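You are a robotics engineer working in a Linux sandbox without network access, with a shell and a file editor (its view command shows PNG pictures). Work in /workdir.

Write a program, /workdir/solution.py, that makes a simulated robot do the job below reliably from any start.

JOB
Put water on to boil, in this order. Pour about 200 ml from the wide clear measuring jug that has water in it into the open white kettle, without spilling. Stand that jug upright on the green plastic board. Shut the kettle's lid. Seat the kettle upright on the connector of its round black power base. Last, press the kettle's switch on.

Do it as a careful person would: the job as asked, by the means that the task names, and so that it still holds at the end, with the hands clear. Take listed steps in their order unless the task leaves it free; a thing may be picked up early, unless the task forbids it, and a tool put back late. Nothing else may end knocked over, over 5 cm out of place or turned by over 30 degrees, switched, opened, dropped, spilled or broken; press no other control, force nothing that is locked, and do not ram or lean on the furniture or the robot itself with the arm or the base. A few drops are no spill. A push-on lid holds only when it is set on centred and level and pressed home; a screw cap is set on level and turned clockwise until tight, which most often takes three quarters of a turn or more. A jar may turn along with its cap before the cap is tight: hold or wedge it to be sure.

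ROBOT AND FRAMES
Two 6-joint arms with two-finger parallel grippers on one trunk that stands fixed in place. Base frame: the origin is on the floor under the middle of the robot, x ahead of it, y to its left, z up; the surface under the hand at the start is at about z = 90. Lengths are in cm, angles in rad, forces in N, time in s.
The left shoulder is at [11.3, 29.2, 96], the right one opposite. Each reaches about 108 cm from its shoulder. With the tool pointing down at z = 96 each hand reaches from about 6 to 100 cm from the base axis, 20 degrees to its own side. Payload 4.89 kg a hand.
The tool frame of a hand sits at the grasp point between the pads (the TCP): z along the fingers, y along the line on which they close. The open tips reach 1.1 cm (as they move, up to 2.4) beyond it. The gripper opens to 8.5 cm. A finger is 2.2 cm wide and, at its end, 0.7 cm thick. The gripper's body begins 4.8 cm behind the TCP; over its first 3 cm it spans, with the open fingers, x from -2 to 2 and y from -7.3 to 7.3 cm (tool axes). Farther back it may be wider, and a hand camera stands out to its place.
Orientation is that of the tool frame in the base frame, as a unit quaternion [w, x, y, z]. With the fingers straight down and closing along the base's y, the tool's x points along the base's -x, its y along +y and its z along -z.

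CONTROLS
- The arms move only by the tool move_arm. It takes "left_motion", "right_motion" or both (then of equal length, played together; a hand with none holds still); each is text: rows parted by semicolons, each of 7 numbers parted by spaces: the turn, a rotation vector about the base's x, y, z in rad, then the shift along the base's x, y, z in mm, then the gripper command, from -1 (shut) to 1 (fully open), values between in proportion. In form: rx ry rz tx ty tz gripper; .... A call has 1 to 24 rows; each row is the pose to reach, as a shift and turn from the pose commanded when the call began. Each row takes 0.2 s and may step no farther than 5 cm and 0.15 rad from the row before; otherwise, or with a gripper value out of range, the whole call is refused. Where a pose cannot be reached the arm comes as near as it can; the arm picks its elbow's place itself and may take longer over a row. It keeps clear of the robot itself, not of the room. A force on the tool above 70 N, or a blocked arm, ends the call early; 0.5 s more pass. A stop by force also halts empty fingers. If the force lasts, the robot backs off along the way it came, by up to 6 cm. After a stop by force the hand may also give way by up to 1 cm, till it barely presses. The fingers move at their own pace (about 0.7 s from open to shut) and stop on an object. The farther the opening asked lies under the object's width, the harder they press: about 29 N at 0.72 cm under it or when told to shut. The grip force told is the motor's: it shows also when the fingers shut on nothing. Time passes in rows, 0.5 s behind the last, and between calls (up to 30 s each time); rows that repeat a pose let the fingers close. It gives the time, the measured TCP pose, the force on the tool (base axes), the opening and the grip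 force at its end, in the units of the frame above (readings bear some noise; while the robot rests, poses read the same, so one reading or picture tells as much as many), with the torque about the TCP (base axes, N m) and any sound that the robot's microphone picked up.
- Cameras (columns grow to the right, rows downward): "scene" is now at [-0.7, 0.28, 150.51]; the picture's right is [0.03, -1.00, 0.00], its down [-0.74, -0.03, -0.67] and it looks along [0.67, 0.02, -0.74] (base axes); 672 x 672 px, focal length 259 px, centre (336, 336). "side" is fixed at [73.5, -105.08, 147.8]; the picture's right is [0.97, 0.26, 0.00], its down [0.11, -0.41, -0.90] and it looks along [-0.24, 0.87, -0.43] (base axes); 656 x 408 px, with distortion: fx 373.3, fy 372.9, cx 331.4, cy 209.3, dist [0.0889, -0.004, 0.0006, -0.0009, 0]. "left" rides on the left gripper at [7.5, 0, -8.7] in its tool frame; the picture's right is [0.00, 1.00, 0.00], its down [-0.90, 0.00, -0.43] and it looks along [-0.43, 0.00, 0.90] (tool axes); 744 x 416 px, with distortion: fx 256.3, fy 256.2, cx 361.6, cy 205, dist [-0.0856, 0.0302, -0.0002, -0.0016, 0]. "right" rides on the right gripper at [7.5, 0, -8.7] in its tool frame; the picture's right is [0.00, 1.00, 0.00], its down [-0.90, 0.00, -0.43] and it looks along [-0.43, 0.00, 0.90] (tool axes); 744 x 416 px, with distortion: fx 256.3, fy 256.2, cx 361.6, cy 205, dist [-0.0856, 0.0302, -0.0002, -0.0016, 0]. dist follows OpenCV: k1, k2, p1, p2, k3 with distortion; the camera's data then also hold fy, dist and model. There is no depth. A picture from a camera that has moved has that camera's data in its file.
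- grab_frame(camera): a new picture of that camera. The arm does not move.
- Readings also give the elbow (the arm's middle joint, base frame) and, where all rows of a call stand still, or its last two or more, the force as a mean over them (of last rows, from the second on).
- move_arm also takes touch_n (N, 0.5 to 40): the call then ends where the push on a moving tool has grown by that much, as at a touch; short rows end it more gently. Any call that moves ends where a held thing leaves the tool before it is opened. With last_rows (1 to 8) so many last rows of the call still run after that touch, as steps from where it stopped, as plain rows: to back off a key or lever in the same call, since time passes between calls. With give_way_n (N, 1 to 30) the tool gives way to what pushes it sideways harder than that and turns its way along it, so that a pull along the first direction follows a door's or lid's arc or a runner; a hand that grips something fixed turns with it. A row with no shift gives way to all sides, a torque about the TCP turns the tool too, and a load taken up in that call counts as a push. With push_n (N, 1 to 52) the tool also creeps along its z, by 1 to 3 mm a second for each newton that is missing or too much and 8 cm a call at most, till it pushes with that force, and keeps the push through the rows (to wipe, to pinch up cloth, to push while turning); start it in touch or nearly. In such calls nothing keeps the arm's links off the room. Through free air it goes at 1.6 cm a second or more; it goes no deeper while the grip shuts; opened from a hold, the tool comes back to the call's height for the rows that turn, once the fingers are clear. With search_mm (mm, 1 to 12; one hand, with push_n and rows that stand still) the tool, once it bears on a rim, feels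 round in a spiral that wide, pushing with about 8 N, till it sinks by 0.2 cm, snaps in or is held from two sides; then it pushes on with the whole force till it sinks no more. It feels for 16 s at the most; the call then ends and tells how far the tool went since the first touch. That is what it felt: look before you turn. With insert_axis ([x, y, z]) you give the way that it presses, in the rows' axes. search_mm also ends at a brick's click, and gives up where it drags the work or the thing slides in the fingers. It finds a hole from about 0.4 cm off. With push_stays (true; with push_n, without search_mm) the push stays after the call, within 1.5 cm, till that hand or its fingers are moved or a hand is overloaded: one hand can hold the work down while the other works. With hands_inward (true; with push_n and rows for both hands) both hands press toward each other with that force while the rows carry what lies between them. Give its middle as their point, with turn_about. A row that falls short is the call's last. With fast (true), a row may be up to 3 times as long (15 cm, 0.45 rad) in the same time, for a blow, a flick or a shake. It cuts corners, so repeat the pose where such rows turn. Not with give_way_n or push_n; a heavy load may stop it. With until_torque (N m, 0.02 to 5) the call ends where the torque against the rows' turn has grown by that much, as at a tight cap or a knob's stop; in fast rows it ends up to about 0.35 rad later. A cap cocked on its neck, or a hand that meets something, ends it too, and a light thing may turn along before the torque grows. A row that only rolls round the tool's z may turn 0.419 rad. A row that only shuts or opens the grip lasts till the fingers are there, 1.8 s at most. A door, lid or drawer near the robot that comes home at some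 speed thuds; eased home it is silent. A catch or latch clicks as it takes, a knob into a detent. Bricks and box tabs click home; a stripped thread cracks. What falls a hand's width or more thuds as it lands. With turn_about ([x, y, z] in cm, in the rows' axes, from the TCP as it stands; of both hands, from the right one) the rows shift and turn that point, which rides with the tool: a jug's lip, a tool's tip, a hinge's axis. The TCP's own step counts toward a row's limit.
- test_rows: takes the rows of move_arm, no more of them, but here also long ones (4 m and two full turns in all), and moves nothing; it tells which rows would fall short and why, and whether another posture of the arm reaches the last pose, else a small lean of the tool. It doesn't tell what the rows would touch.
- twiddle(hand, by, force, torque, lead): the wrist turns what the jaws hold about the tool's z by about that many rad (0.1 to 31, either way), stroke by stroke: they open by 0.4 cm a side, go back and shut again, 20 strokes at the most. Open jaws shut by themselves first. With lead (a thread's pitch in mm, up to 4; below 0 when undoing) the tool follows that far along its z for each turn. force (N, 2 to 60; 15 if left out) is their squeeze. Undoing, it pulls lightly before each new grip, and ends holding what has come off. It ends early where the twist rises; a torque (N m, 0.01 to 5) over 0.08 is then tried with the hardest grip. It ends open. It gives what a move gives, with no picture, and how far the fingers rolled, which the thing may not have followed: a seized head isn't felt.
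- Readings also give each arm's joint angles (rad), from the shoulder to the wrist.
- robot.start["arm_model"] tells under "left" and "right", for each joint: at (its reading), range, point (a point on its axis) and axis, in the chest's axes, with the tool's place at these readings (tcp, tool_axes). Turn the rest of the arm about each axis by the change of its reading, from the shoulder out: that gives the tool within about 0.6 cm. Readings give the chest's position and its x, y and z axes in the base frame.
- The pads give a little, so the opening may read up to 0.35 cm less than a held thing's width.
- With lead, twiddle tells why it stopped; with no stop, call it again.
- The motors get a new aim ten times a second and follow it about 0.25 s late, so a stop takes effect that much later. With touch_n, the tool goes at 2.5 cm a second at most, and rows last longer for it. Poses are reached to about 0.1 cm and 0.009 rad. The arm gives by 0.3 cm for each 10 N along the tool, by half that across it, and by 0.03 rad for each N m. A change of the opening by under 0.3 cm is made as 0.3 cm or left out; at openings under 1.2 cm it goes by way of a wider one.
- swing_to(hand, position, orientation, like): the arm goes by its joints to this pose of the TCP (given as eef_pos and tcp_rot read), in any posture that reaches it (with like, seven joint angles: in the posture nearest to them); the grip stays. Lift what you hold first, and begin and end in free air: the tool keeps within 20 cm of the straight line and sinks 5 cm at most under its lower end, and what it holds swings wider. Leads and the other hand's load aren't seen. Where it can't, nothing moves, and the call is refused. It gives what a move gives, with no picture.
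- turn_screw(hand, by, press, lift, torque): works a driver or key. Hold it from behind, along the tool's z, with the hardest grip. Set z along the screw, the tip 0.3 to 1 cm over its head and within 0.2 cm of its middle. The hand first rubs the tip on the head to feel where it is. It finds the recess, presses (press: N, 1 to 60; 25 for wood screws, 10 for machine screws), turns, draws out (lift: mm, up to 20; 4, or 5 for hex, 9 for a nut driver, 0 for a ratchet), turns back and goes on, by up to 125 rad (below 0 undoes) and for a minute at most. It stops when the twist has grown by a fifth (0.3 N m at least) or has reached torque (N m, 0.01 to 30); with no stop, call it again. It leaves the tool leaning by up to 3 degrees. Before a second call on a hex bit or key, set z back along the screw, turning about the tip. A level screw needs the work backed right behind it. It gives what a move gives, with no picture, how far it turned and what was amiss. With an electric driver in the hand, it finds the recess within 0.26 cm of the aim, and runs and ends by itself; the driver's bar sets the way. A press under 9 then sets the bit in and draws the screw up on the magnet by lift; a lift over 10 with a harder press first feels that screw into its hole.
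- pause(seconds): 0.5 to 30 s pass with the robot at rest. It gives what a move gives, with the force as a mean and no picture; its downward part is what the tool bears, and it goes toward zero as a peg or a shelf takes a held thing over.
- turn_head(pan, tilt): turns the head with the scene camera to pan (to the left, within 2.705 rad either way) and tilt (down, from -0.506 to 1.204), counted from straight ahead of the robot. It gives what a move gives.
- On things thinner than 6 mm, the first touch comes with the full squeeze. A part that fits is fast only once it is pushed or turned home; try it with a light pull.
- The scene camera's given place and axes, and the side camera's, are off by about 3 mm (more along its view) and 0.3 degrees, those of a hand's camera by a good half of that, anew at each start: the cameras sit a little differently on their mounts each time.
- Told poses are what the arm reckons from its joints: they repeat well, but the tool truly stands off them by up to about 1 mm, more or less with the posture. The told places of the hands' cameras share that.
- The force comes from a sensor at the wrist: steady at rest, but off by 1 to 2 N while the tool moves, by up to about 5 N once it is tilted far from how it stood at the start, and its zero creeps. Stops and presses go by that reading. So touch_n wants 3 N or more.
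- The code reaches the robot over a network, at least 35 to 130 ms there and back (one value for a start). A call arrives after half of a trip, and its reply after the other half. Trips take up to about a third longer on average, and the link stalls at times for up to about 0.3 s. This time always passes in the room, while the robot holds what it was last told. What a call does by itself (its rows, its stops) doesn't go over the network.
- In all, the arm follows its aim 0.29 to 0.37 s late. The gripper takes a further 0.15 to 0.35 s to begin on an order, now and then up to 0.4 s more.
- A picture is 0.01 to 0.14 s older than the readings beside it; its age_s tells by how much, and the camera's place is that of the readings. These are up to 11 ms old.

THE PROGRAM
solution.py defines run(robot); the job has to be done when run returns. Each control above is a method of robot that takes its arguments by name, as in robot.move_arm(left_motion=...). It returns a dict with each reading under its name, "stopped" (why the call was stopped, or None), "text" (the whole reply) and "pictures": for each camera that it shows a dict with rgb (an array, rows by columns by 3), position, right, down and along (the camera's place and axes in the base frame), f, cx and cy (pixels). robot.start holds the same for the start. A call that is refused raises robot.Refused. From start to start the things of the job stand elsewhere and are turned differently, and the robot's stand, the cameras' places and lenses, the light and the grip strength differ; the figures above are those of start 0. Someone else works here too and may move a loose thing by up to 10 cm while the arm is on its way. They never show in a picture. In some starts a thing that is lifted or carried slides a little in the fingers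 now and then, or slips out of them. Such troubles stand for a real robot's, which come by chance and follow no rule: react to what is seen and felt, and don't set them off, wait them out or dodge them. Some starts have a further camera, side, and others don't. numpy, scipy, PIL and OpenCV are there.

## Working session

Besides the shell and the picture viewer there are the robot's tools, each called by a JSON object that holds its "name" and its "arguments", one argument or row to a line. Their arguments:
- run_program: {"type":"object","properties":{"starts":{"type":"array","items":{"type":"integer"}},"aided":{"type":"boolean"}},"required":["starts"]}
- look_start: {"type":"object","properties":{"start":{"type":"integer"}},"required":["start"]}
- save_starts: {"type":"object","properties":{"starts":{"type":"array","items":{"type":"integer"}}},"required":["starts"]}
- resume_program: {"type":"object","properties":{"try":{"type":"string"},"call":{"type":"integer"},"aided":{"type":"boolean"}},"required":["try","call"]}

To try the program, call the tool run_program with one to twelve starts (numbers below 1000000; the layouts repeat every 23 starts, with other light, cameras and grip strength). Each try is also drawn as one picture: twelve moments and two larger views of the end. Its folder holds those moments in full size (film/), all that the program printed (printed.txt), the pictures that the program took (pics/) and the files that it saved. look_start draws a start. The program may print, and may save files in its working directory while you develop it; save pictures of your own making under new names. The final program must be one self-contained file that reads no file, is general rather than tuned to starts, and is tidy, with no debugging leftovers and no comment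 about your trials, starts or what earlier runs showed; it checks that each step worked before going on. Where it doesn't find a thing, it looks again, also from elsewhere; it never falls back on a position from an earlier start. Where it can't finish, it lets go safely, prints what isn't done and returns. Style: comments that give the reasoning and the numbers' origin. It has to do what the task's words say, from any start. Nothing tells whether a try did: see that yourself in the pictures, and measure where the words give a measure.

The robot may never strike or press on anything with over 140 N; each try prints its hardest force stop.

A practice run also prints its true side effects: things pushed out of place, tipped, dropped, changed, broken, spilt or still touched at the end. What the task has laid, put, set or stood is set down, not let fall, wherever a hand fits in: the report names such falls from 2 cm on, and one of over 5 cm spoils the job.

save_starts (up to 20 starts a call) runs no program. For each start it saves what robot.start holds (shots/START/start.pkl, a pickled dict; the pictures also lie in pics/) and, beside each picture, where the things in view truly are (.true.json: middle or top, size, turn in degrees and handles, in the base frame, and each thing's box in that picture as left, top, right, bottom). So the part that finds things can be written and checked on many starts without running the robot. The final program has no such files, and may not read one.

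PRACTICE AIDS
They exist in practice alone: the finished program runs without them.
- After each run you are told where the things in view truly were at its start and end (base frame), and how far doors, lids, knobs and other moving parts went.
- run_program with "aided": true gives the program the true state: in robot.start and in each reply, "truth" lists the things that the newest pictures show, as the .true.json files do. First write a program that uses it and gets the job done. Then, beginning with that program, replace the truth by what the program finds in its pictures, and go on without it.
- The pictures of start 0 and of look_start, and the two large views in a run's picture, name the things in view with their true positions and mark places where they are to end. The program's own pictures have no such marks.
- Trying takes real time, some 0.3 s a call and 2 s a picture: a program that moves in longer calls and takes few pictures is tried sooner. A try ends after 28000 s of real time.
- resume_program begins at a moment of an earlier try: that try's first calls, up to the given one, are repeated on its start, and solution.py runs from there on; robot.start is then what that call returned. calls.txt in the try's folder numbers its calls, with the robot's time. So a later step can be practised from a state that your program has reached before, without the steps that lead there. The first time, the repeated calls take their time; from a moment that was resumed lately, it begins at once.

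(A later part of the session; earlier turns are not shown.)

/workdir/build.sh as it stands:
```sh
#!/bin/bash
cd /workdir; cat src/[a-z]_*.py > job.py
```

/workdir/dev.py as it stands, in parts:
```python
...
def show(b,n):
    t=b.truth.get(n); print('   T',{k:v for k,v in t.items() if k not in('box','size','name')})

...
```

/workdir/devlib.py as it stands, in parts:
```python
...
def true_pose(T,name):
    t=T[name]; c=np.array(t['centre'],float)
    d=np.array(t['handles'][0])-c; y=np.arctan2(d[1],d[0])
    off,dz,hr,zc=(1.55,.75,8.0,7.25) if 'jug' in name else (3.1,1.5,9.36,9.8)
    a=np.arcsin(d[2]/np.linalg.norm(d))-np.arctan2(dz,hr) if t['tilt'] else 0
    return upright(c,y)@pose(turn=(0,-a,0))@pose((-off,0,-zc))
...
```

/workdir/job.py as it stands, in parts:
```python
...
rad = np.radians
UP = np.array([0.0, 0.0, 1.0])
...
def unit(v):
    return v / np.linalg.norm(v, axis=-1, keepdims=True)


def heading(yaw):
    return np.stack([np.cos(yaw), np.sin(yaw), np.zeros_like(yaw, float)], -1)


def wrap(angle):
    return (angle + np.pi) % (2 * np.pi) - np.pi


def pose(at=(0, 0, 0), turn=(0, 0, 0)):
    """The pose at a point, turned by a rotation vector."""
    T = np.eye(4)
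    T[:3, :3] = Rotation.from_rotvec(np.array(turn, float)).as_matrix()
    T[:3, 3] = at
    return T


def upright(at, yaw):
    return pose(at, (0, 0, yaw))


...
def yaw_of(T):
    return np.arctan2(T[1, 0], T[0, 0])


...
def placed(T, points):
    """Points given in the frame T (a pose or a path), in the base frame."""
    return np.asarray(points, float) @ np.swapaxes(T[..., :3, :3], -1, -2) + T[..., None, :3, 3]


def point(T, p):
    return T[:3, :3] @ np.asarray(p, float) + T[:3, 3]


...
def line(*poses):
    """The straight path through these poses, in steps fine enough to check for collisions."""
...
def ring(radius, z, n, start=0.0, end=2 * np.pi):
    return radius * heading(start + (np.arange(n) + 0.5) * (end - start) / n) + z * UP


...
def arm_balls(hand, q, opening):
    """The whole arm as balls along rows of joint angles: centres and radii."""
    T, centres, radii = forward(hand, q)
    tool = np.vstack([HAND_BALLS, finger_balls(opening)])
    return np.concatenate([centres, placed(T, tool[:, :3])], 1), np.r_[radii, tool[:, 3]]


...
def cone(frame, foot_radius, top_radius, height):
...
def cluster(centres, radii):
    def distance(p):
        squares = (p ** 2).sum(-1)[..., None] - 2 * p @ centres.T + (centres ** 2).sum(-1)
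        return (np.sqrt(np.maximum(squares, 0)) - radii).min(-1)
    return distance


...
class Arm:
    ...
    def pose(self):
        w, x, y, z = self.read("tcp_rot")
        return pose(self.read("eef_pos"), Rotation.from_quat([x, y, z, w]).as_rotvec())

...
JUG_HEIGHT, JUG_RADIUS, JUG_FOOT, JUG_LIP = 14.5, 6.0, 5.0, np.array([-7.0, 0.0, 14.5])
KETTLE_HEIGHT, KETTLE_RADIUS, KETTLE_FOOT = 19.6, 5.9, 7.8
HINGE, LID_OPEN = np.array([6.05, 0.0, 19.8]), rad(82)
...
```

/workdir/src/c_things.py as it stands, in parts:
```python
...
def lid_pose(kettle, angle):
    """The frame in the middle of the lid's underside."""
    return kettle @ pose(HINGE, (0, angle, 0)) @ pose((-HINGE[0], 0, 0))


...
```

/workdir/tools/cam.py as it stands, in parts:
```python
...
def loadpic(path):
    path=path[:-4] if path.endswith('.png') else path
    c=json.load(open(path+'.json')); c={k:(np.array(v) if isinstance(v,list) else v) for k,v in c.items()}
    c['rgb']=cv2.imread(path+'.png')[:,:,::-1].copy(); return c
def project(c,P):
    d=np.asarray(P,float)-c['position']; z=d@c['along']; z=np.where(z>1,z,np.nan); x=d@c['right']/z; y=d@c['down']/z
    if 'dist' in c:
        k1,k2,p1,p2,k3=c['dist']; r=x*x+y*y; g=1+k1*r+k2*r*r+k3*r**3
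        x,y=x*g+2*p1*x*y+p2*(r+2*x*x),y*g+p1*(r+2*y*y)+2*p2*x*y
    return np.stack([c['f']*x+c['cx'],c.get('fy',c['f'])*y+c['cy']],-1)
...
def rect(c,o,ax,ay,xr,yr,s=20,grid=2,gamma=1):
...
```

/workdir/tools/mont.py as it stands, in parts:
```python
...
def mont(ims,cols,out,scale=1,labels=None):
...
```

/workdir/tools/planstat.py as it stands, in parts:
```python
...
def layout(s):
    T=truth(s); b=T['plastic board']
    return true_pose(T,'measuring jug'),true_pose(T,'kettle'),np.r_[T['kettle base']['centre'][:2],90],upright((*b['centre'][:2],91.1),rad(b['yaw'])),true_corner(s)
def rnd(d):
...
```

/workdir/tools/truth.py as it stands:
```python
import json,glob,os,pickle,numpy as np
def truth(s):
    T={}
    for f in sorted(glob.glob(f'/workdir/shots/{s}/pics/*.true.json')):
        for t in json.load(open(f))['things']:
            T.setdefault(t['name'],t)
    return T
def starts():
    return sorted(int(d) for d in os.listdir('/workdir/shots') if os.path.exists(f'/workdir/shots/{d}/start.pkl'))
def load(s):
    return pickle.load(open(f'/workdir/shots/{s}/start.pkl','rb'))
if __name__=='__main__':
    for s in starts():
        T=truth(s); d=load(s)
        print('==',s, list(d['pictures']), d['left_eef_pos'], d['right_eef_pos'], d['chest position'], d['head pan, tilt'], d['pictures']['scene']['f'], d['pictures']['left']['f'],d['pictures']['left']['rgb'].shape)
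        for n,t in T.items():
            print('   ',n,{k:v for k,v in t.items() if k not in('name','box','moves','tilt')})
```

View /workdir/viz/m1.png

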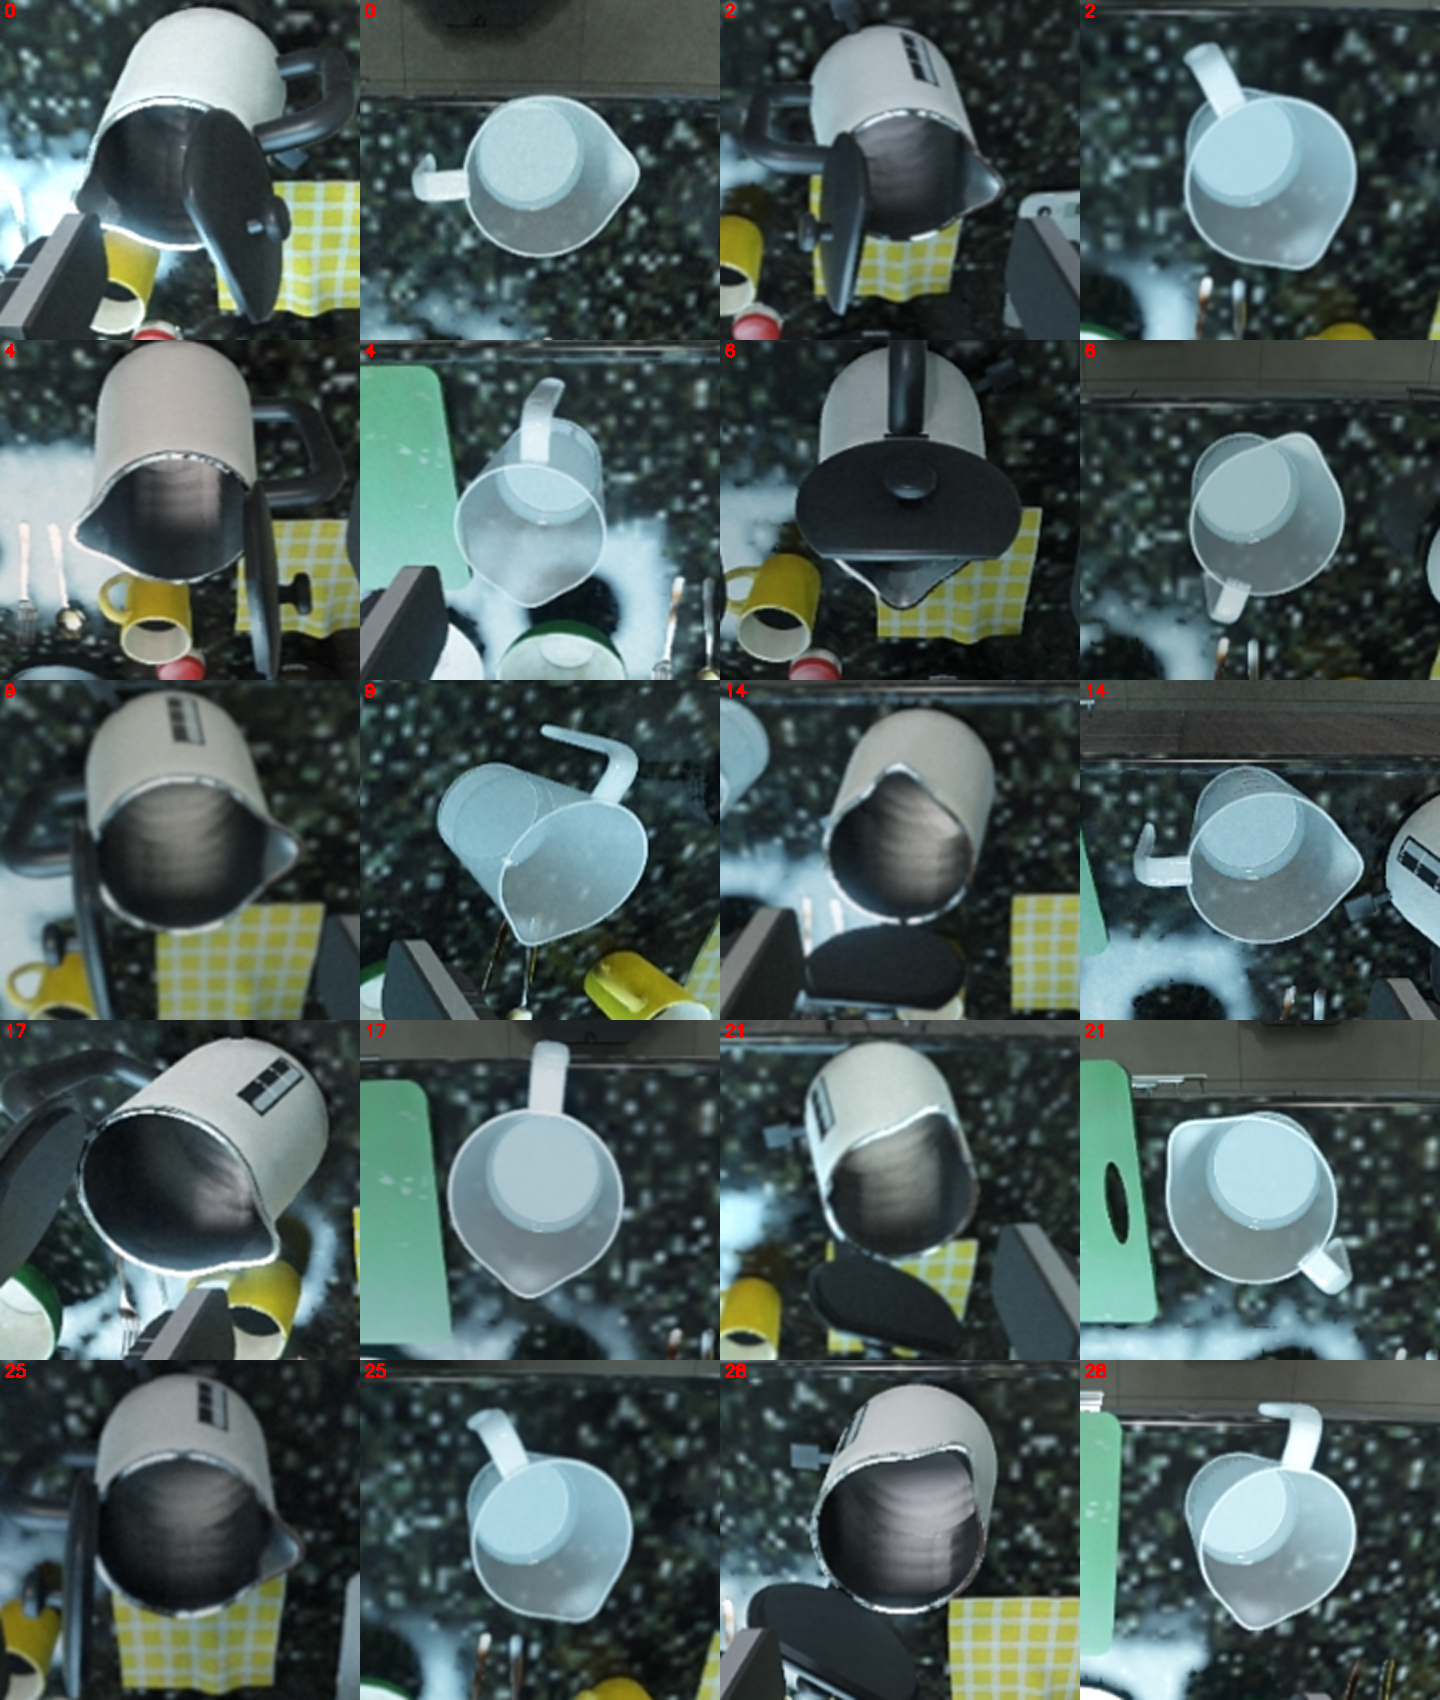

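```bash
cd /workdir && cat >> tools/cam.py <<'E'
def arr(c): return {k:(np.array(v) if isinstance(v,list) else v) for k,v in c.items()}
E
python3 - <<'E'
import sys; sys.path[:0]=['tools','.']
from truth import *; from cam import *; from mont import *; from devlib import *
out=[]
for n,cam,h in (('measuring jug','right',14.5),('kettle','left',19.6)):
    L=[]
    for s in starts():
        d=load(s); P=true_pose(truth(s),n); c=arr(d['pictures'][cam])
        L.append(rect(c,P[:3,3]+UP*h,P[:3,0],P[:3,1],(-10,14),(-9,9),s=30,grid=0))
    m=np.median(L,0).astype(np.uint8)
    for x in range(-10,14): cv2.line(m,((x+10)*30,0),((x+10)*30,12 if x%2 else 540),(0,0,160),1); cv2.putText(m,str(x),((x+10)*30+1,535),0,.4,(0,255,255),1)
    for y in range(-8,9,2): cv2.line(m,(0,(9-y)*30),(720,(9-y)*30),(0,0,160),1); cv2.putText(m,str(y),(1,(9-y)*30),0,.4,(0,255,255),1)
    out.append(m)
# side profiles
for n in ('measuring jug','kettle'):
    L=[]
    for s in starts():
        d=load(s); P=true_pose(truth(s),n)
        for cam in ('left','right','scene'):
            c=arr(d['pictures'][cam]); e=unit(np.linalg.inv(P)[:3]@np.r_[c['position'],1]-UP*10)
            if abs(e[1])>.45 and np.isfinite(project(c,P[:3,3])).all():
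                im=rect(c,P[:3,3],P[:3,0],P[:3,2],(-10,14),(-1,33 if n=='kettle' else 17),s=30 if n!='kettle' else 24,grid=0)
                if (im.sum(2)==0).mean()<.1: L.append(im)
    print(len(L)); m=np.median(L,0).astype(np.uint8); m=(255*(m/255)**.7).astype(np.uint8); k=30 if n!='kettle' else 24; top=33 if n=='kettle' else 17
    for x in range(-10,14,2): cv2.line(m,((x+10)*k,0),((x+10)*k,999),(0,0,160),1); cv2.putText(m,str(x),((x+10)*k+1,m.shape[0]-4),0,.4,(0,255,255),1)
    for y in range(0,top,2): cv2.line(m,(0,(top-y)*k),(720,(top-y)*k),(0,0,160),1); cv2.putText(m,str(y),(1,(top-y)*k),0,.4,(0,255,255),1)
    out.append(m)
cv2.imwrite('viz/m1.png',np.vstack([np.hstack(out[:2]),np.hstack([np.pad(o,((0,816-o.shape[0]),(0,720-o.shape[1]),(0,0))) for o in out[2:]])]))
E
```

```text
32
33
```

View /workdir/viz/m1.png

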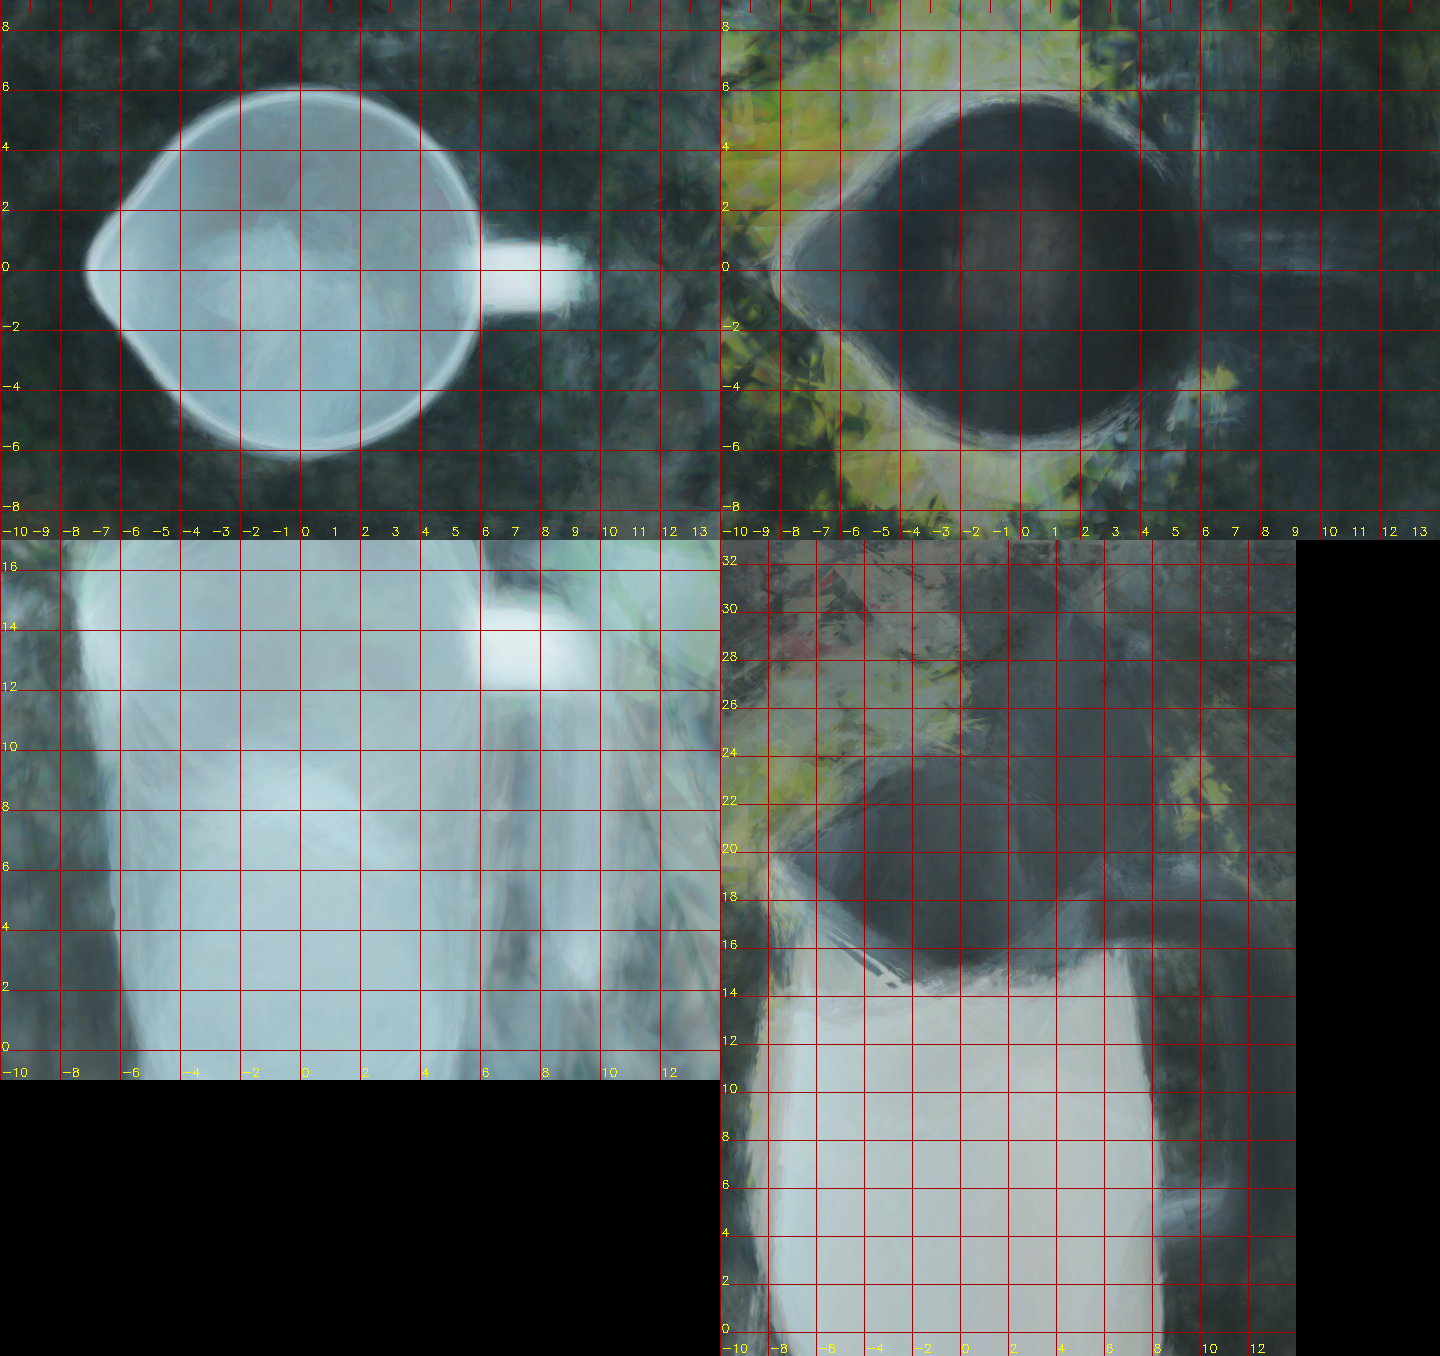

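```bash
cd /workdir && cat > src/d_vision.py <<'E'
# ---------------------------------------------------------------- pictures
class Picture:
    """A camera's picture. `screens` are the balls (centres, radii) that may hide things in it."""

    def __init__(self, data, screens):
        self.rgb = np.asarray(data["rgb"], np.float32)
        self.eye = np.array(data["position"], float)
        self.axes = np.array([data["right"], data["down"], data["along"]], float)
        self.focal = np.array([data["f"], data.get("fy", data["f"])])
        self.centre = np.array([data["cx"], data["cy"]])
        self.distortion = data.get("dist", np.zeros(5))
        self.screens = screens
        self.fields = {}

    def project(self, points):
        p = (points - self.eye) @ self.axes.T
        x, y = np.clip(np.moveaxis(p[..., :2] / np.maximum(p[..., 2:], 1e-3), -1, 0), -9, 9)
        k1, k2, p1, p2, k3 = self.distortion
        r = x * x + y * y
        gain = 1 + r * (k1 + r * (k2 + r * k3)) + 2 * (p1 * y + p2 * x)
        return np.stack([x * gain + p2 * r, y * gain + p1 * r], -1) * self.focal + self.centre

    def shows(self, points):
        pixels = self.project(points)
        inside = ((pixels > 2) & (pixels < np.array(self.rgb.shape[1::-1]) - 3)).all(-1)
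        return inside & in_sight(self.eye, points, *self.screens)

    def edges(self, channel, blur):
        """The gradient, scaled by the strongest one nearby: near 1 on any clear edge, whatever the light."""
        if (channel, blur) not in self.fields:
            image = cv2.GaussianBlur(channel(self.rgb), (0, 0), blur)
            slope = np.dstack([cv2.Sobel(image, cv2.CV_32F, *order) / 8 for order in ((1, 0), (0, 1))])
            strongest = cv2.dilate(np.linalg.norm(slope, axis=2), np.ones((2 * round(blur + 1) + 1,) * 2))
            # The added floor, about three times the grain's gradient, keeps even areas near zero.
            self.fields[channel, blur] = slope / (strongest[..., None] + np.float32(1.5 / blur))
        return self.fields[channel, blur]


def in_sight(eye, points, centres, radii):
    """Whether the lines from the eye to the points miss all balls; those at the eye itself are its mount."""
    apart = np.linalg.norm(centres - eye, axis=1)
    centres, radii, apart = (a[apart > radii + 2] for a in (centres, radii, apart))
    along = unit(points - eye) @ (centres - eye).T
    hit = (along > 0) & (along < np.linalg.norm(points - eye, axis=-1)[:, None]) & (apart ** 2 - along ** 2 < radii ** 2)
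    return ~hit.any(1)


def sample(image, pixels):
    return cv2.remap(image, pixels.astype(np.float32), None, cv2.INTER_LINEAR)


def brightness(rgb):
    return rgb.mean(-1)


def greenness(rgb):
    return rgb[..., 1] - (rgb[..., 0] + rgb[..., 2]) / 2


# ---------------------------------------------------------------- outlines
# A thing is found by laying its outline over the pictures. An outline has a row for each of its points:
# place (3), direction (3), polarity and weight. Seen from the camera the thing lies to the left of the
# direction; the polarity tells whether it is brighter there than to the right, darker, or either.
BRIGHT, DARK, EITHER = 1, -1, 0


def edge(points, polarity, weight=1.0):
    """A sharp edge through these points."""
    n = len(points)
    return np.c_[points, unit(np.gradient(points, axis=0)), np.full(n, polarity), np.full(n, weight)]


def tube(axis, radii, eye, polarity, weight=1.0):
    """The two sides of a round body with these radii about the points of its axis, as the eye sees them."""
    radii = np.broadcast_to(radii, len(axis))[:, None]
    step = np.gradient(axis, axis=0)
    ahead = unit(step)
    taper = np.gradient(radii, axis=0) / np.linalg.norm(step, axis=1, keepdims=True)
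    height = ((eye - axis) * ahead).sum(1, keepdims=True)
    out = eye - axis - height * ahead
    # The line of sight grazes the body this far round from the side that faces the eye.
    cosine = (radii + taper * height) / np.linalg.norm(out, axis=1, keepdims=True)
    sine = np.sqrt(np.maximum(1 - cosine ** 2, 0))
    sides = []
    for side in (1, -1):
        spoke = cosine * unit(out) + side * sine * np.cross(ahead, unit(out))
        sides.append(np.c_[axis + radii * spoke, side * unit(ahead + taper * spoke),
                           np.full(len(axis), polarity), weight * (sine > 0.1)])
    return np.vstack(sides)


def polyline(corners, step=0.8):
    corners = np.array(corners, float)
    marks = np.r_[0, np.cumsum(np.linalg.norm(np.diff(corners, axis=0), axis=1))]
    return np.transpose([np.interp(np.arange(step / 2, marks[-1], step), marks, axis) for axis in corners.T])


def spouted_rim(radius, z, reach, width):
    """A rim that is drawn out toward -x into a spout, in the shape of a bell curve."""
    angle = np.linspace(-np.pi, np.pi, 60, endpoint=False)
    angle -= 0.35 * np.sin(angle)  # closer steps at the spout
    return (radius + reach * np.exp(-(angle / width) ** 2))[:, None] * heading(angle + np.pi) + z * UP


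def unhidden(parts, eye, solids):
    """The parts of an outline, less what the thing's own solids hide."""
    rows = np.vstack(parts)
    rays = rows[:, :3] + unit(eye - rows[:, :3]) * np.arange(0.8, 26, 0.8)[:, None, None]
    seen = rows[:, 7] > 0
    for distance in solids:
        seen &= distance(rays).min(0) > 0
    return rows[seen]


def jug_outline(eye, round_only=False):
    axis = np.linspace((0, 0, 0.6), (0, 0, 11), 14)
    body = [tube(axis, np.interp(axis[:, 2], (0, JUG_HEIGHT), (JUG_FOOT, JUG_RADIUS - 0.1)), eye, BRIGHT, 0.7),
            edge(ring(JUG_FOOT, 0.15, 36), BRIGHT, 0.7)]
    if not round_only:
        bar = polyline([(6.4, 0, 13.5), (8.4, 0, 13.3), (9.4, 0, 12.2), (9.5, 0, 9), (9.3, 0, 3.5)], 0.6)
        body += [tube(bar[:7], 1.0, eye, BRIGHT, 1.5), tube(bar[7:], 0.85, eye, BRIGHT, 0.7)]
    rim = spouted_rim(JUG_RADIUS, JUG_HEIGHT - 0.1, 0 if round_only else 1.15, 0.3)
    return np.vstack([edge(rim, BRIGHT),
                      unhidden(body, eye, [cone(np.eye(4), JUG_FOOT - 0.2, JUG_RADIUS - 0.3, JUG_HEIGHT)])])


def kettle_outline(eye, round_only=False, lid_angle=0.0):
    axis = np.linspace((0, 0, 2.2), (0, 0, 18), 20)
    parts = [tube(axis, np.interp(axis[:, 2], (2, KETTLE_HEIGHT), (KETTLE_FOOT, KETTLE_RADIUS)), eye, BRIGHT),
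             edge(ring(KETTLE_FOOT, 1.8, 56), BRIGHT)]
    solids = [cone(pose((0, 0, 1.8)), KETTLE_FOOT - 0.15, KETTLE_RADIUS - 0.25, KETTLE_HEIGHT - 2.1)]
    parts.append(edge(spouted_rim(5.6, KETTLE_HEIGHT, 0 if round_only else 2.2, 0.27), DARK, 0.7))
    if not round_only:
        bar = polyline([(6.8, 0, 17.7), (9.5, 0, 17.9), (11.3, 0, 17.4), (12.2, 0, 15.8), (12.3, 0, 7),
                        (11.6, 0, 5), (10.3, 0, 4.3), (8.2, 0, 4.2)])
        lid = lid_pose(np.eye(4), lid_angle)
        disc = placed(lid, ring(6.05, 0.3, 44))
        parts += [tube(bar, 1.15, eye, EITHER, 0.8), edge(disc, EITHER, 0.6)]
        solids += [cone(lid, 5.7, 5.7, 0.7), cluster(bar, 0.9)]
    return unhidden(parts, eye, solids)


def matcher(outline, near, pictures, blur, channel=brightness):
    """A function that rates poses close to `near`, from about 0 (clutter) to 1 (every edge in its place)."""
    views = []
    for picture in pictures:
        rows = outline(point(np.linalg.inv(near), picture.eye))
        rows = rows[picture.shows(placed(near, rows[:, :3]))]
        if len(rows):
            start, end = (picture.project(placed(near, rows[:, :3] + s * rows[:, 3:6])) for s in (0, 0.05))
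            views.append((picture, rows, unit(end - start + 1e-9)))
    # A few points may match by chance, so a small part of an outline cannot rate high.
    total = sum(rows[:, 7].sum() for _, rows, _ in views) + 10

    def rate(poses):
        ratings = np.zeros(len(poses))
        for picture, rows, direction in views:
            slope = sample(picture.edges(channel, blur), picture.project(placed(poses, rows[:, :3])))
            across = slope[..., 0] * direction[:, 1] - slope[..., 1] * direction[:, 0]
            along = (slope * direction).sum(-1)
            right = np.where(rows[:, 6], across * rows[:, 6], np.abs(across))
            ratings += (np.maximum(right, 0) ** 2 - np.where(rows[:, 6], 0.5, 1) * along ** 2) @ rows[:, 7]
        return ratings / total
    return rate


def refine(outline, guess, pictures, spread, channel=brightness, pivot=(0, 0, 0)):
    """The best pose near a guess, and its rating. `spread` tells how far it may be off: three shifts
    along its own axes and three turns about the pivot. Each round draws tries like the last one's best."""
    dice = np.random.default_rng(0)
    mean, scatter = np.zeros(6), np.eye(6)

    def poses(tries):
        moves = np.tile(np.eye(4), (len(tries), 1, 1))
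        moves[:, :3, :3] = Rotation.from_rotvec((tries * spread)[:, 3:]).as_matrix()
        moves[:, :3, 3] = (tries * spread)[:, :3] + pivot
        return guess @ moves @ pose(-np.array(pivot))

    for blur in (2.0, 2.0, 2.0, 1.0, 1.0, 1.0, 1.0):
        rate = matcher(outline, poses(mean[None])[0], pictures, blur, channel)
        tries = dice.multivariate_normal(mean, scatter, 70 * np.count_nonzero(spread))
        # The small penalty keeps the guess in those directions that the pictures do not show.
        best = tries[np.argsort(0.002 * (tries ** 2).sum(1) - rate(poses(tries)))[:len(tries) // 12]]
        mean, scatter = best.mean(0), 1.3 * np.cov(best.T) + 0.05 * scatter
    return poses(mean[None])[0], rate(poses(mean[None]))[0]


def scan(outline, low, high, z, yaws, pictures, channel=brightness, keep=4):
    """The most promising upright poses in a rectangle, each from a tile of its own."""
    offsets = np.array([pose((x, y, 0)) for x in np.arange(-4, 4, 0.5) for y in np.arange(-4, 4, 0.5)])
    found = []
    for x, y, yaw in itertools.product(*(np.arange(a + 4, b + 4, 8) for a, b in zip(low, high)), yaws):
        near = upright((x, y, z), yaw)
        ratings = matcher(outline, near, pictures, 2.0, channel)(offsets @ near)
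        found.append((ratings.max(), offsets[ratings.argmax()] @ near))
    return [at for _, at in sorted(found, key=lambda hit: -hit[0])[:keep]]


def find_vessel(outline, low, high, z, pictures):
    """Search a rectangle for a vessel: first for its round body, then for the turn of handle and spout."""
    def body(eye):
        return outline(eye, round_only=True)

    found = []
    for at in scan(body, low, high, z, [0], pictures):
        at, _ = refine(body, at, pictures, (0.5, 0.5, 0, 0, 0, 0))
        turned = [upright(at[:3, 3], yaw) for yaw in rad(np.arange(0, 360, 6))]
        at = max(turned, key=lambda T: matcher(outline, T, pictures, 2.0)(T[None])[0])
        found.append(refine(outline, at, pictures, (0.3, 0.3, 0, 0, 0, 0.06)))
    return max(found, key=lambda hit: hit[1])


E
./build.sh; cat > tools/vis.py <<'E'
import sys,time; sys.path[:0]=['/workdir/tools','/workdir']
from truth import *; from devlib import *; from mont import *
from functools import partial
def screens(d):
    c=[];r=[]
    for h in ('left','right'):
        a,b=arm_balls(h,np.delete(d[h+'_joint angles'],2)[None],d[h+'_gripper_width']); c.append(a[0]); r.append(b)
    return np.vstack(c),np.concatenate(r)
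def pics(s,names=('scene','left','right')):
    d=load(s); return [Picture(d['pictures'][n],screens(d)) for n in names]
def draw(p,outline,T,size=90,k=3,centre=(0,0,10),gamma=1):
    rows=outline(point(np.linalg.inv(T),p.eye)); P=placed(T,rows[:,:3]); ok=p.shows(P); uv=p.project(P); c=np.round(np.clip(p.project(point(T,centre)),0,744))
    M=np.array([[k,0,k*(size-c[0])],[0,k,k*(size-c[1])]],float)
    im=cv2.warpAffine((255*(p.rgb[:,:,::-1]/255)**gamma).astype(np.uint8),M,(2*size*k,2*size*k),flags=cv2.INTER_CUBIC)
    for (u,v),o,r in zip(uv,ok,rows):
        if o: cv2.circle(im,(int(round(k*(u-c[0]+size))),int(round(k*(v-c[1]+size)))),1,{1:(0,0,255),-1:(0,255,0),0:(0,255,255)}[int(r[6])],-1)
    return im
def err(T,P): return np.round(np.r_[T[:2,3]-P[:2,3],np.degrees(wrap(yaw_of(T)-yaw_of(P)))],2)
if __name__=='__main__':
    names=sys.argv[1].split(','); ims=[];lab=[]
    for s in (list(map(int,sys.argv[2:])) or starts()):
        P=pics(s,names); T=truth(s); o=[]; t=time.time()
        for n,ol in (('measuring jug',jug_outline),('kettle',partial(kettle_outline,lid_angle=LID_OPEN))):
            F,r=find_vessel(ol,(32,-28),(64,68),90,P); o+=[err(F,true_pose(T,n)),round(r,2)]
            ims.append(draw(P[-1 if n!='kettle' or len(P)<3 else 1],ol,F,80,2)); lab.append(s)
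        print(s,*o,round(time.time()-t,1),flush=True)
    mont(ims[:20],4,'/workdir/viz/m1.png',1,lab)
E
python3 tools/vis.py scene,left,right 0 2 4 6 9 14 17 21 25 28
```

```text
0 [-0.04  0.09  0.17] 0.33 [-0.13 -0.24 -1.07] 0.28 16.6
2 [-0.11 -0.02  0.73] 0.3 [0.04 0.15 0.51] 0.32 16.1
4 [-0.21 -0.14  1.45] 0.22 [-0.27 -0.13 -1.24] 0.28 18.0
6 [-0.07  0.12 -2.05] 0.3 [-0.08  0.08 -0.48] 0.25 16.8
9 [ 0.01 -0.04  0.08] 0.34 [-0.13 -0.09  0.61] 0.34 16.5
14 [0.16 0.03 0.23] 0.37 [ 0.    0.08 -0.54] 0.35 17.0
17 [-0.08 -0.06 -1.68] 0.28 [-0.18 -0.11  0.48] 0.34 17.7
21 [ 0.01 -0.22  0.06] 0.35 [-0.21 -0.13  0.43] 0.29 18.8
25 [-0.01 -0.12  0.34] 0.36 [-0.17 -0.11  0.3 ] 0.26 19.3
28 [-0.12  0.04 -0.85] 0.31 [0.11 0.18 1.91] 0.33 19.5
```

View /workdir/viz/m1.png

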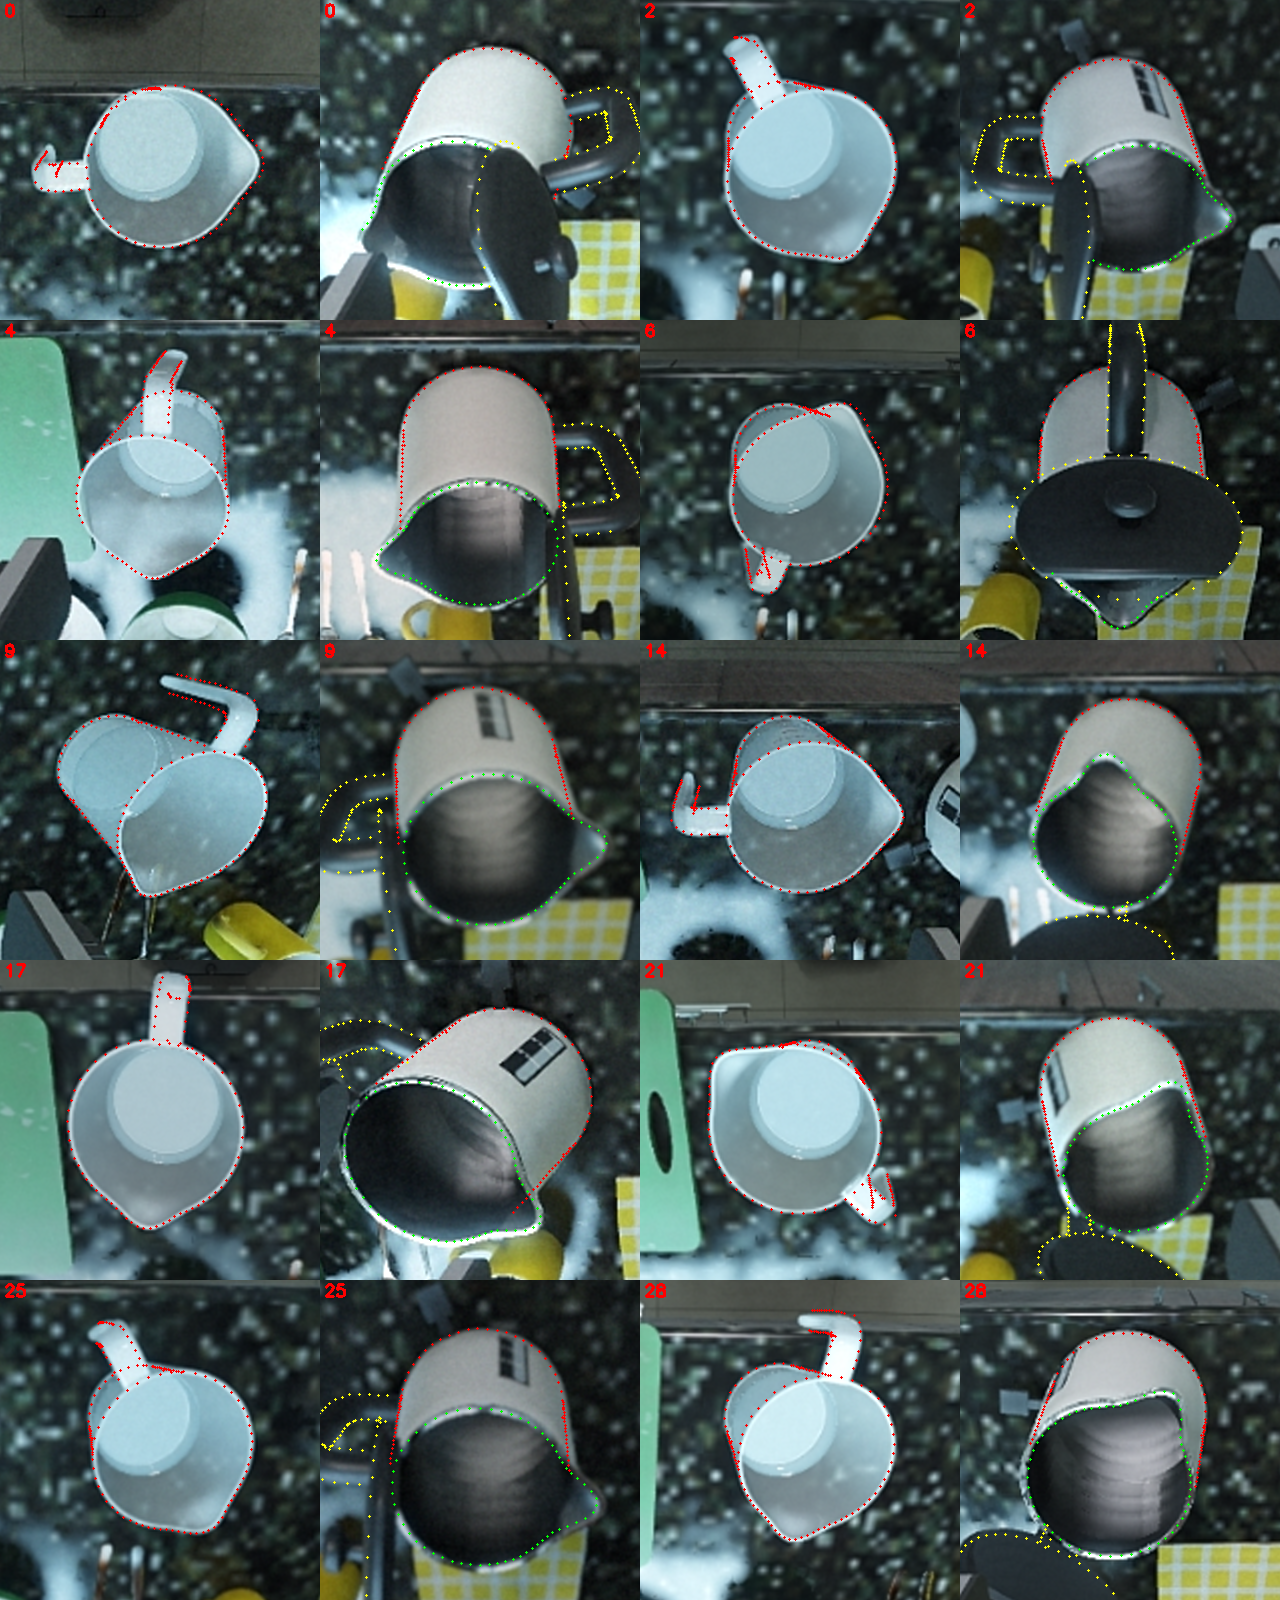

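```bash
cd /workdir && cat > tools/calib.py <<'E'
from vis import *
from scipy.optimize import minimize
JP=dict(R=6.0,Z=14.4,reach=1.15,width=.3,foot=5.0,fz=.15,w0=5.0,w1=5.9,b0z=13.5,b1x=8.4,b1z=13.3,b2x=9.4,b2z=12.2,b3x=9.5,b4x=9.3,a=1.05,b=.5)
def jo(p,eye):
    axis=np.linspace((0,0,.6),(0,0,11),14)
    bar=polyline([(6.4,0,p['b0z']),(p['b1x'],0,p['b1z']),(p['b2x'],0,p['b2z']),(p['b3x'],0,9),(p['b4x'],0,3.5)],.6)
    ac=unit(np.cross(np.gradient(bar,axis=0),eye-bar))[:,1]
    r=np.hypot(p['a']*ac,p['b']*np.sqrt(1-ac**2))
    body=[tube(axis,np.interp(axis[:,2],(0,14.5),(p['w0'],p['w1'])),eye,1,.7),edge(ring(p['foot'],p['fz'],36),1,.7),tube(bar,r,eye,1,1)]
    return np.vstack([edge(spouted_rim(p['R'],p['Z'],p['reach'],p['width']),1),unhidden(body,eye,[cone(np.eye(4),4.75,5.6,14.5)])])
KP=dict(r0=7.8,r1=6.95,r2=5.9,fr=7.8,fz=1.8,R=5.6,Z=19.6,reach=2.2,width=.27,b0z=17.7,b1z=17.9,b2x=11.3,b2z=17.4,b3x=12.2,b4x=12.3,b5x=11.6,b5z=5,b6z=4.3,br=1.15,lr=6.05,lz=.3,lx=0,ang=8.2)
def ko(p,eye):
    axis=np.linspace((0,0,2.2),(0,0,18),20)
    parts=[tube(axis,np.polyval(np.polyfit((2,10,19.6),(p['r0'],p['r1'],p['r2']),2),axis[:,2]),eye,1),edge(ring(p['fr'],p['fz'],56),1),edge(spouted_rim(p['R'],p['Z'],p['reach'],p['width']),-1,.7)]
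    bar=polyline([(6.8,0,p['b0z']),(9.5,0,p['b1z']),(p['b2x'],0,p['b2z']),(p['b3x'],0,15.8),(p['b4x'],0,7),(p['b5x'],0,p['b5z']),(10.3,0,p['b6z']),(8.2,0,p['b6z'])])
    lid=lid_pose(np.eye(4),rad(10*p['ang']))@pose((p['lx'],0,0))
    parts+=[tube(bar,p['br'],eye,0,.8),edge(placed(lid,ring(p['lr'],p['lz'],44)),0,.6)]
    return unhidden(parts,eye,[cone(pose((0,0,1.8)),7.5,5.55,17.5),cone(lid,5.5,5.5,.6)])
name,f,P0,cams=('measuring jug',jo,JP,('right','left')) if sys.argv[1]=='j' else ('kettle',ko,KP,('left','right'))
D=[]
for s in starts():
    T=true_pose(truth(s),name)
    for p in pics(s,cams):
        if np.linalg.norm(p.eye-T[:3,3])<66 and p.shows(placed(T,ring(7,10,12))).mean()>.6: p.edges(brightness,1.0); D.append([p,T,T])
print(len(D)); P=dict(P0)
for it in range(2):
    for d in D: d[1]=refine(partial(f,P),d[2],[d[0]],(.25,.25,0,0,0,.02))[0]; d[0].fields.pop((brightness,2.0))
    print('mean err',np.mean([np.linalg.inv(d[2])[:3]@d[1][:,3] for d in D],0),np.std([err(d[1],d[2]) for d in D],0))
    S=lambda P: np.mean([matcher(partial(f,P),T,[p],1.0)(T[None])[0] for p,T,_ in D])
    for k in P:
        st=.03 if k=='width' else .1 if it else .15; xs=np.array([-2,-1,0,1,2])*st; ys=[S({**P,k:P[k]+x}) for x in xs]; c=np.polyfit(xs,ys,2)
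        P[k]=round(float(P[k]+(np.clip(-c[1]/2/c[0],xs[0],xs[-1]) if c[0]<0 else xs[np.argmax(ys)])),2)
    print(S(P),P,flush=True)
E
export OMP_NUM_THREADS=1 OPENBLAS_NUM_THREADS=1; (python3 tools/calib.py j > /tmp/cj.txt 2>&1 &) ; python3 tools/calib.py k; cat /tmp/cj.txt
```

```text
54
mean err [-0.01  0.02  0.  ] [0.2  0.21 0.68]
0.38704982798257714 {'r0': 7.97, 'r1': 7.09, 'r2': 6.05, 'fr': 7.82, 'fz': 1.83, 'R': 5.54, 'Z': 19.71, 'reach': 1.9, 'width': 0.28, 'b0z': 17.81, 'b1z': 18.01, 'b2x': 11.35, 'b2z': 17.45, 'b3x': 12.18, 'b4x': 12.44, 'b5x': 11.51, 'b5z': 5.05, 'b6z': 4.0, 'br': 1.1, 'lr': 5.85, 'lz': 0.0, 'lx': -0.11, 'ang': 8.22}
mean err [-0.02  0.01  0.  ] [0.17 0.22 0.6 ]
0.4094122143264375 {'r0': 7.95, 'r1': 7.09, 'r2': 6.06, 'fr': 7.85, 'fz': 1.88, 'R': 5.5, 'Z': 19.71, 'reach': 1.96, 'width': 0.28, 'b0z': 17.94, 'b1z': 17.99, 'b2x': 11.28, 'b2z': 17.41, 'b3x': 12.06, 'b4x': 12.5, 'b5x': 11.65, 'b5z': 5.15, 'b6z': 4.03, 'br': 1.1, 'lr': 5.83, 'lz': -0.02, 'lx': -0.1, 'ang': 8.23}
57
mean err [ 0.07 -0.03  0.  ] [0.16 0.18 0.6 ]
0.47802817669726383 {'R': 6.07, 'Z': 14.55, 'reach': 1.15, 'width': 0.3, 'foot': 5.08, 'fz': 0.12, 'w0': 5.1, 'w1': 5.99, 'b0z': 13.64, 'b1x': 8.55, 'b1z': 13.32, 'b2x': 9.7, 'b2z': 11.9, 'b3x': 9.54, 'b4x': 9.34, 'a': 1.14, 'b': 0.5}
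mean err [ 0.08 -0.02  0.  ] [0.15 0.19 0.48]
0.502919540531441 {'R': 6.08, 'Z': 14.56, 'reach': 1.16, 'width': 0.3, 'foot': 5.1, 'fz': 0.17, 'w0': 5.09, 'w1': 6.02, 'b0z': 13.64, 'b1x': 8.61, 'b1z': 13.3, 'b2x': 9.65, 'b2z': 11.9, 'b3x': 9.55, 'b4x': 9.35, 'a': 1.16, 'b': 0.52}
```

```bash
cd /workdir && python3 - <<'E'
import sys; sys.path[:0]=['tools','.']
from truth import *; from cam import *; from mont import *; from devlib import *
ims=[];lab=[]
for f in ('035','037'):
    c=loadpic(f'runs/003_start0/pics/{f}_left'); print(c['position'])
    u,v=project(c,np.array([98.9,17.9,92])); im=cv2.getRectSubPix(c['rgb'][:,:,::-1].copy(),(230,230),(float(u),float(v))); ims.append(cv2.resize((255*(im/255)**.6).astype(np.uint8),(360,360),interpolation=cv2.INTER_CUBIC)); lab.append(f)
for s in (0,2,3,6,13,16,17,20,28,11):
    d=load(s); b=np.array(truth(s)['kettle base']['centre'])
    c=arr(d['pictures']['scene']); u,v=project(c,b); im=cv2.getRectSubPix(c['rgb'][:,:,::-1].copy(),(90,90),(float(u),float(v))); ims.append(cv2.resize((255*(im/255)**.6).astype(np.uint8),(360,360),interpolation=cv2.INTER_CUBIC)); lab.append(s)
mont(ims,4,'viz/m1.png',1,lab)
E
```

```text
[ 70.8   17.85 127.2 ]
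[ 84.83  17.79 115.15]
```

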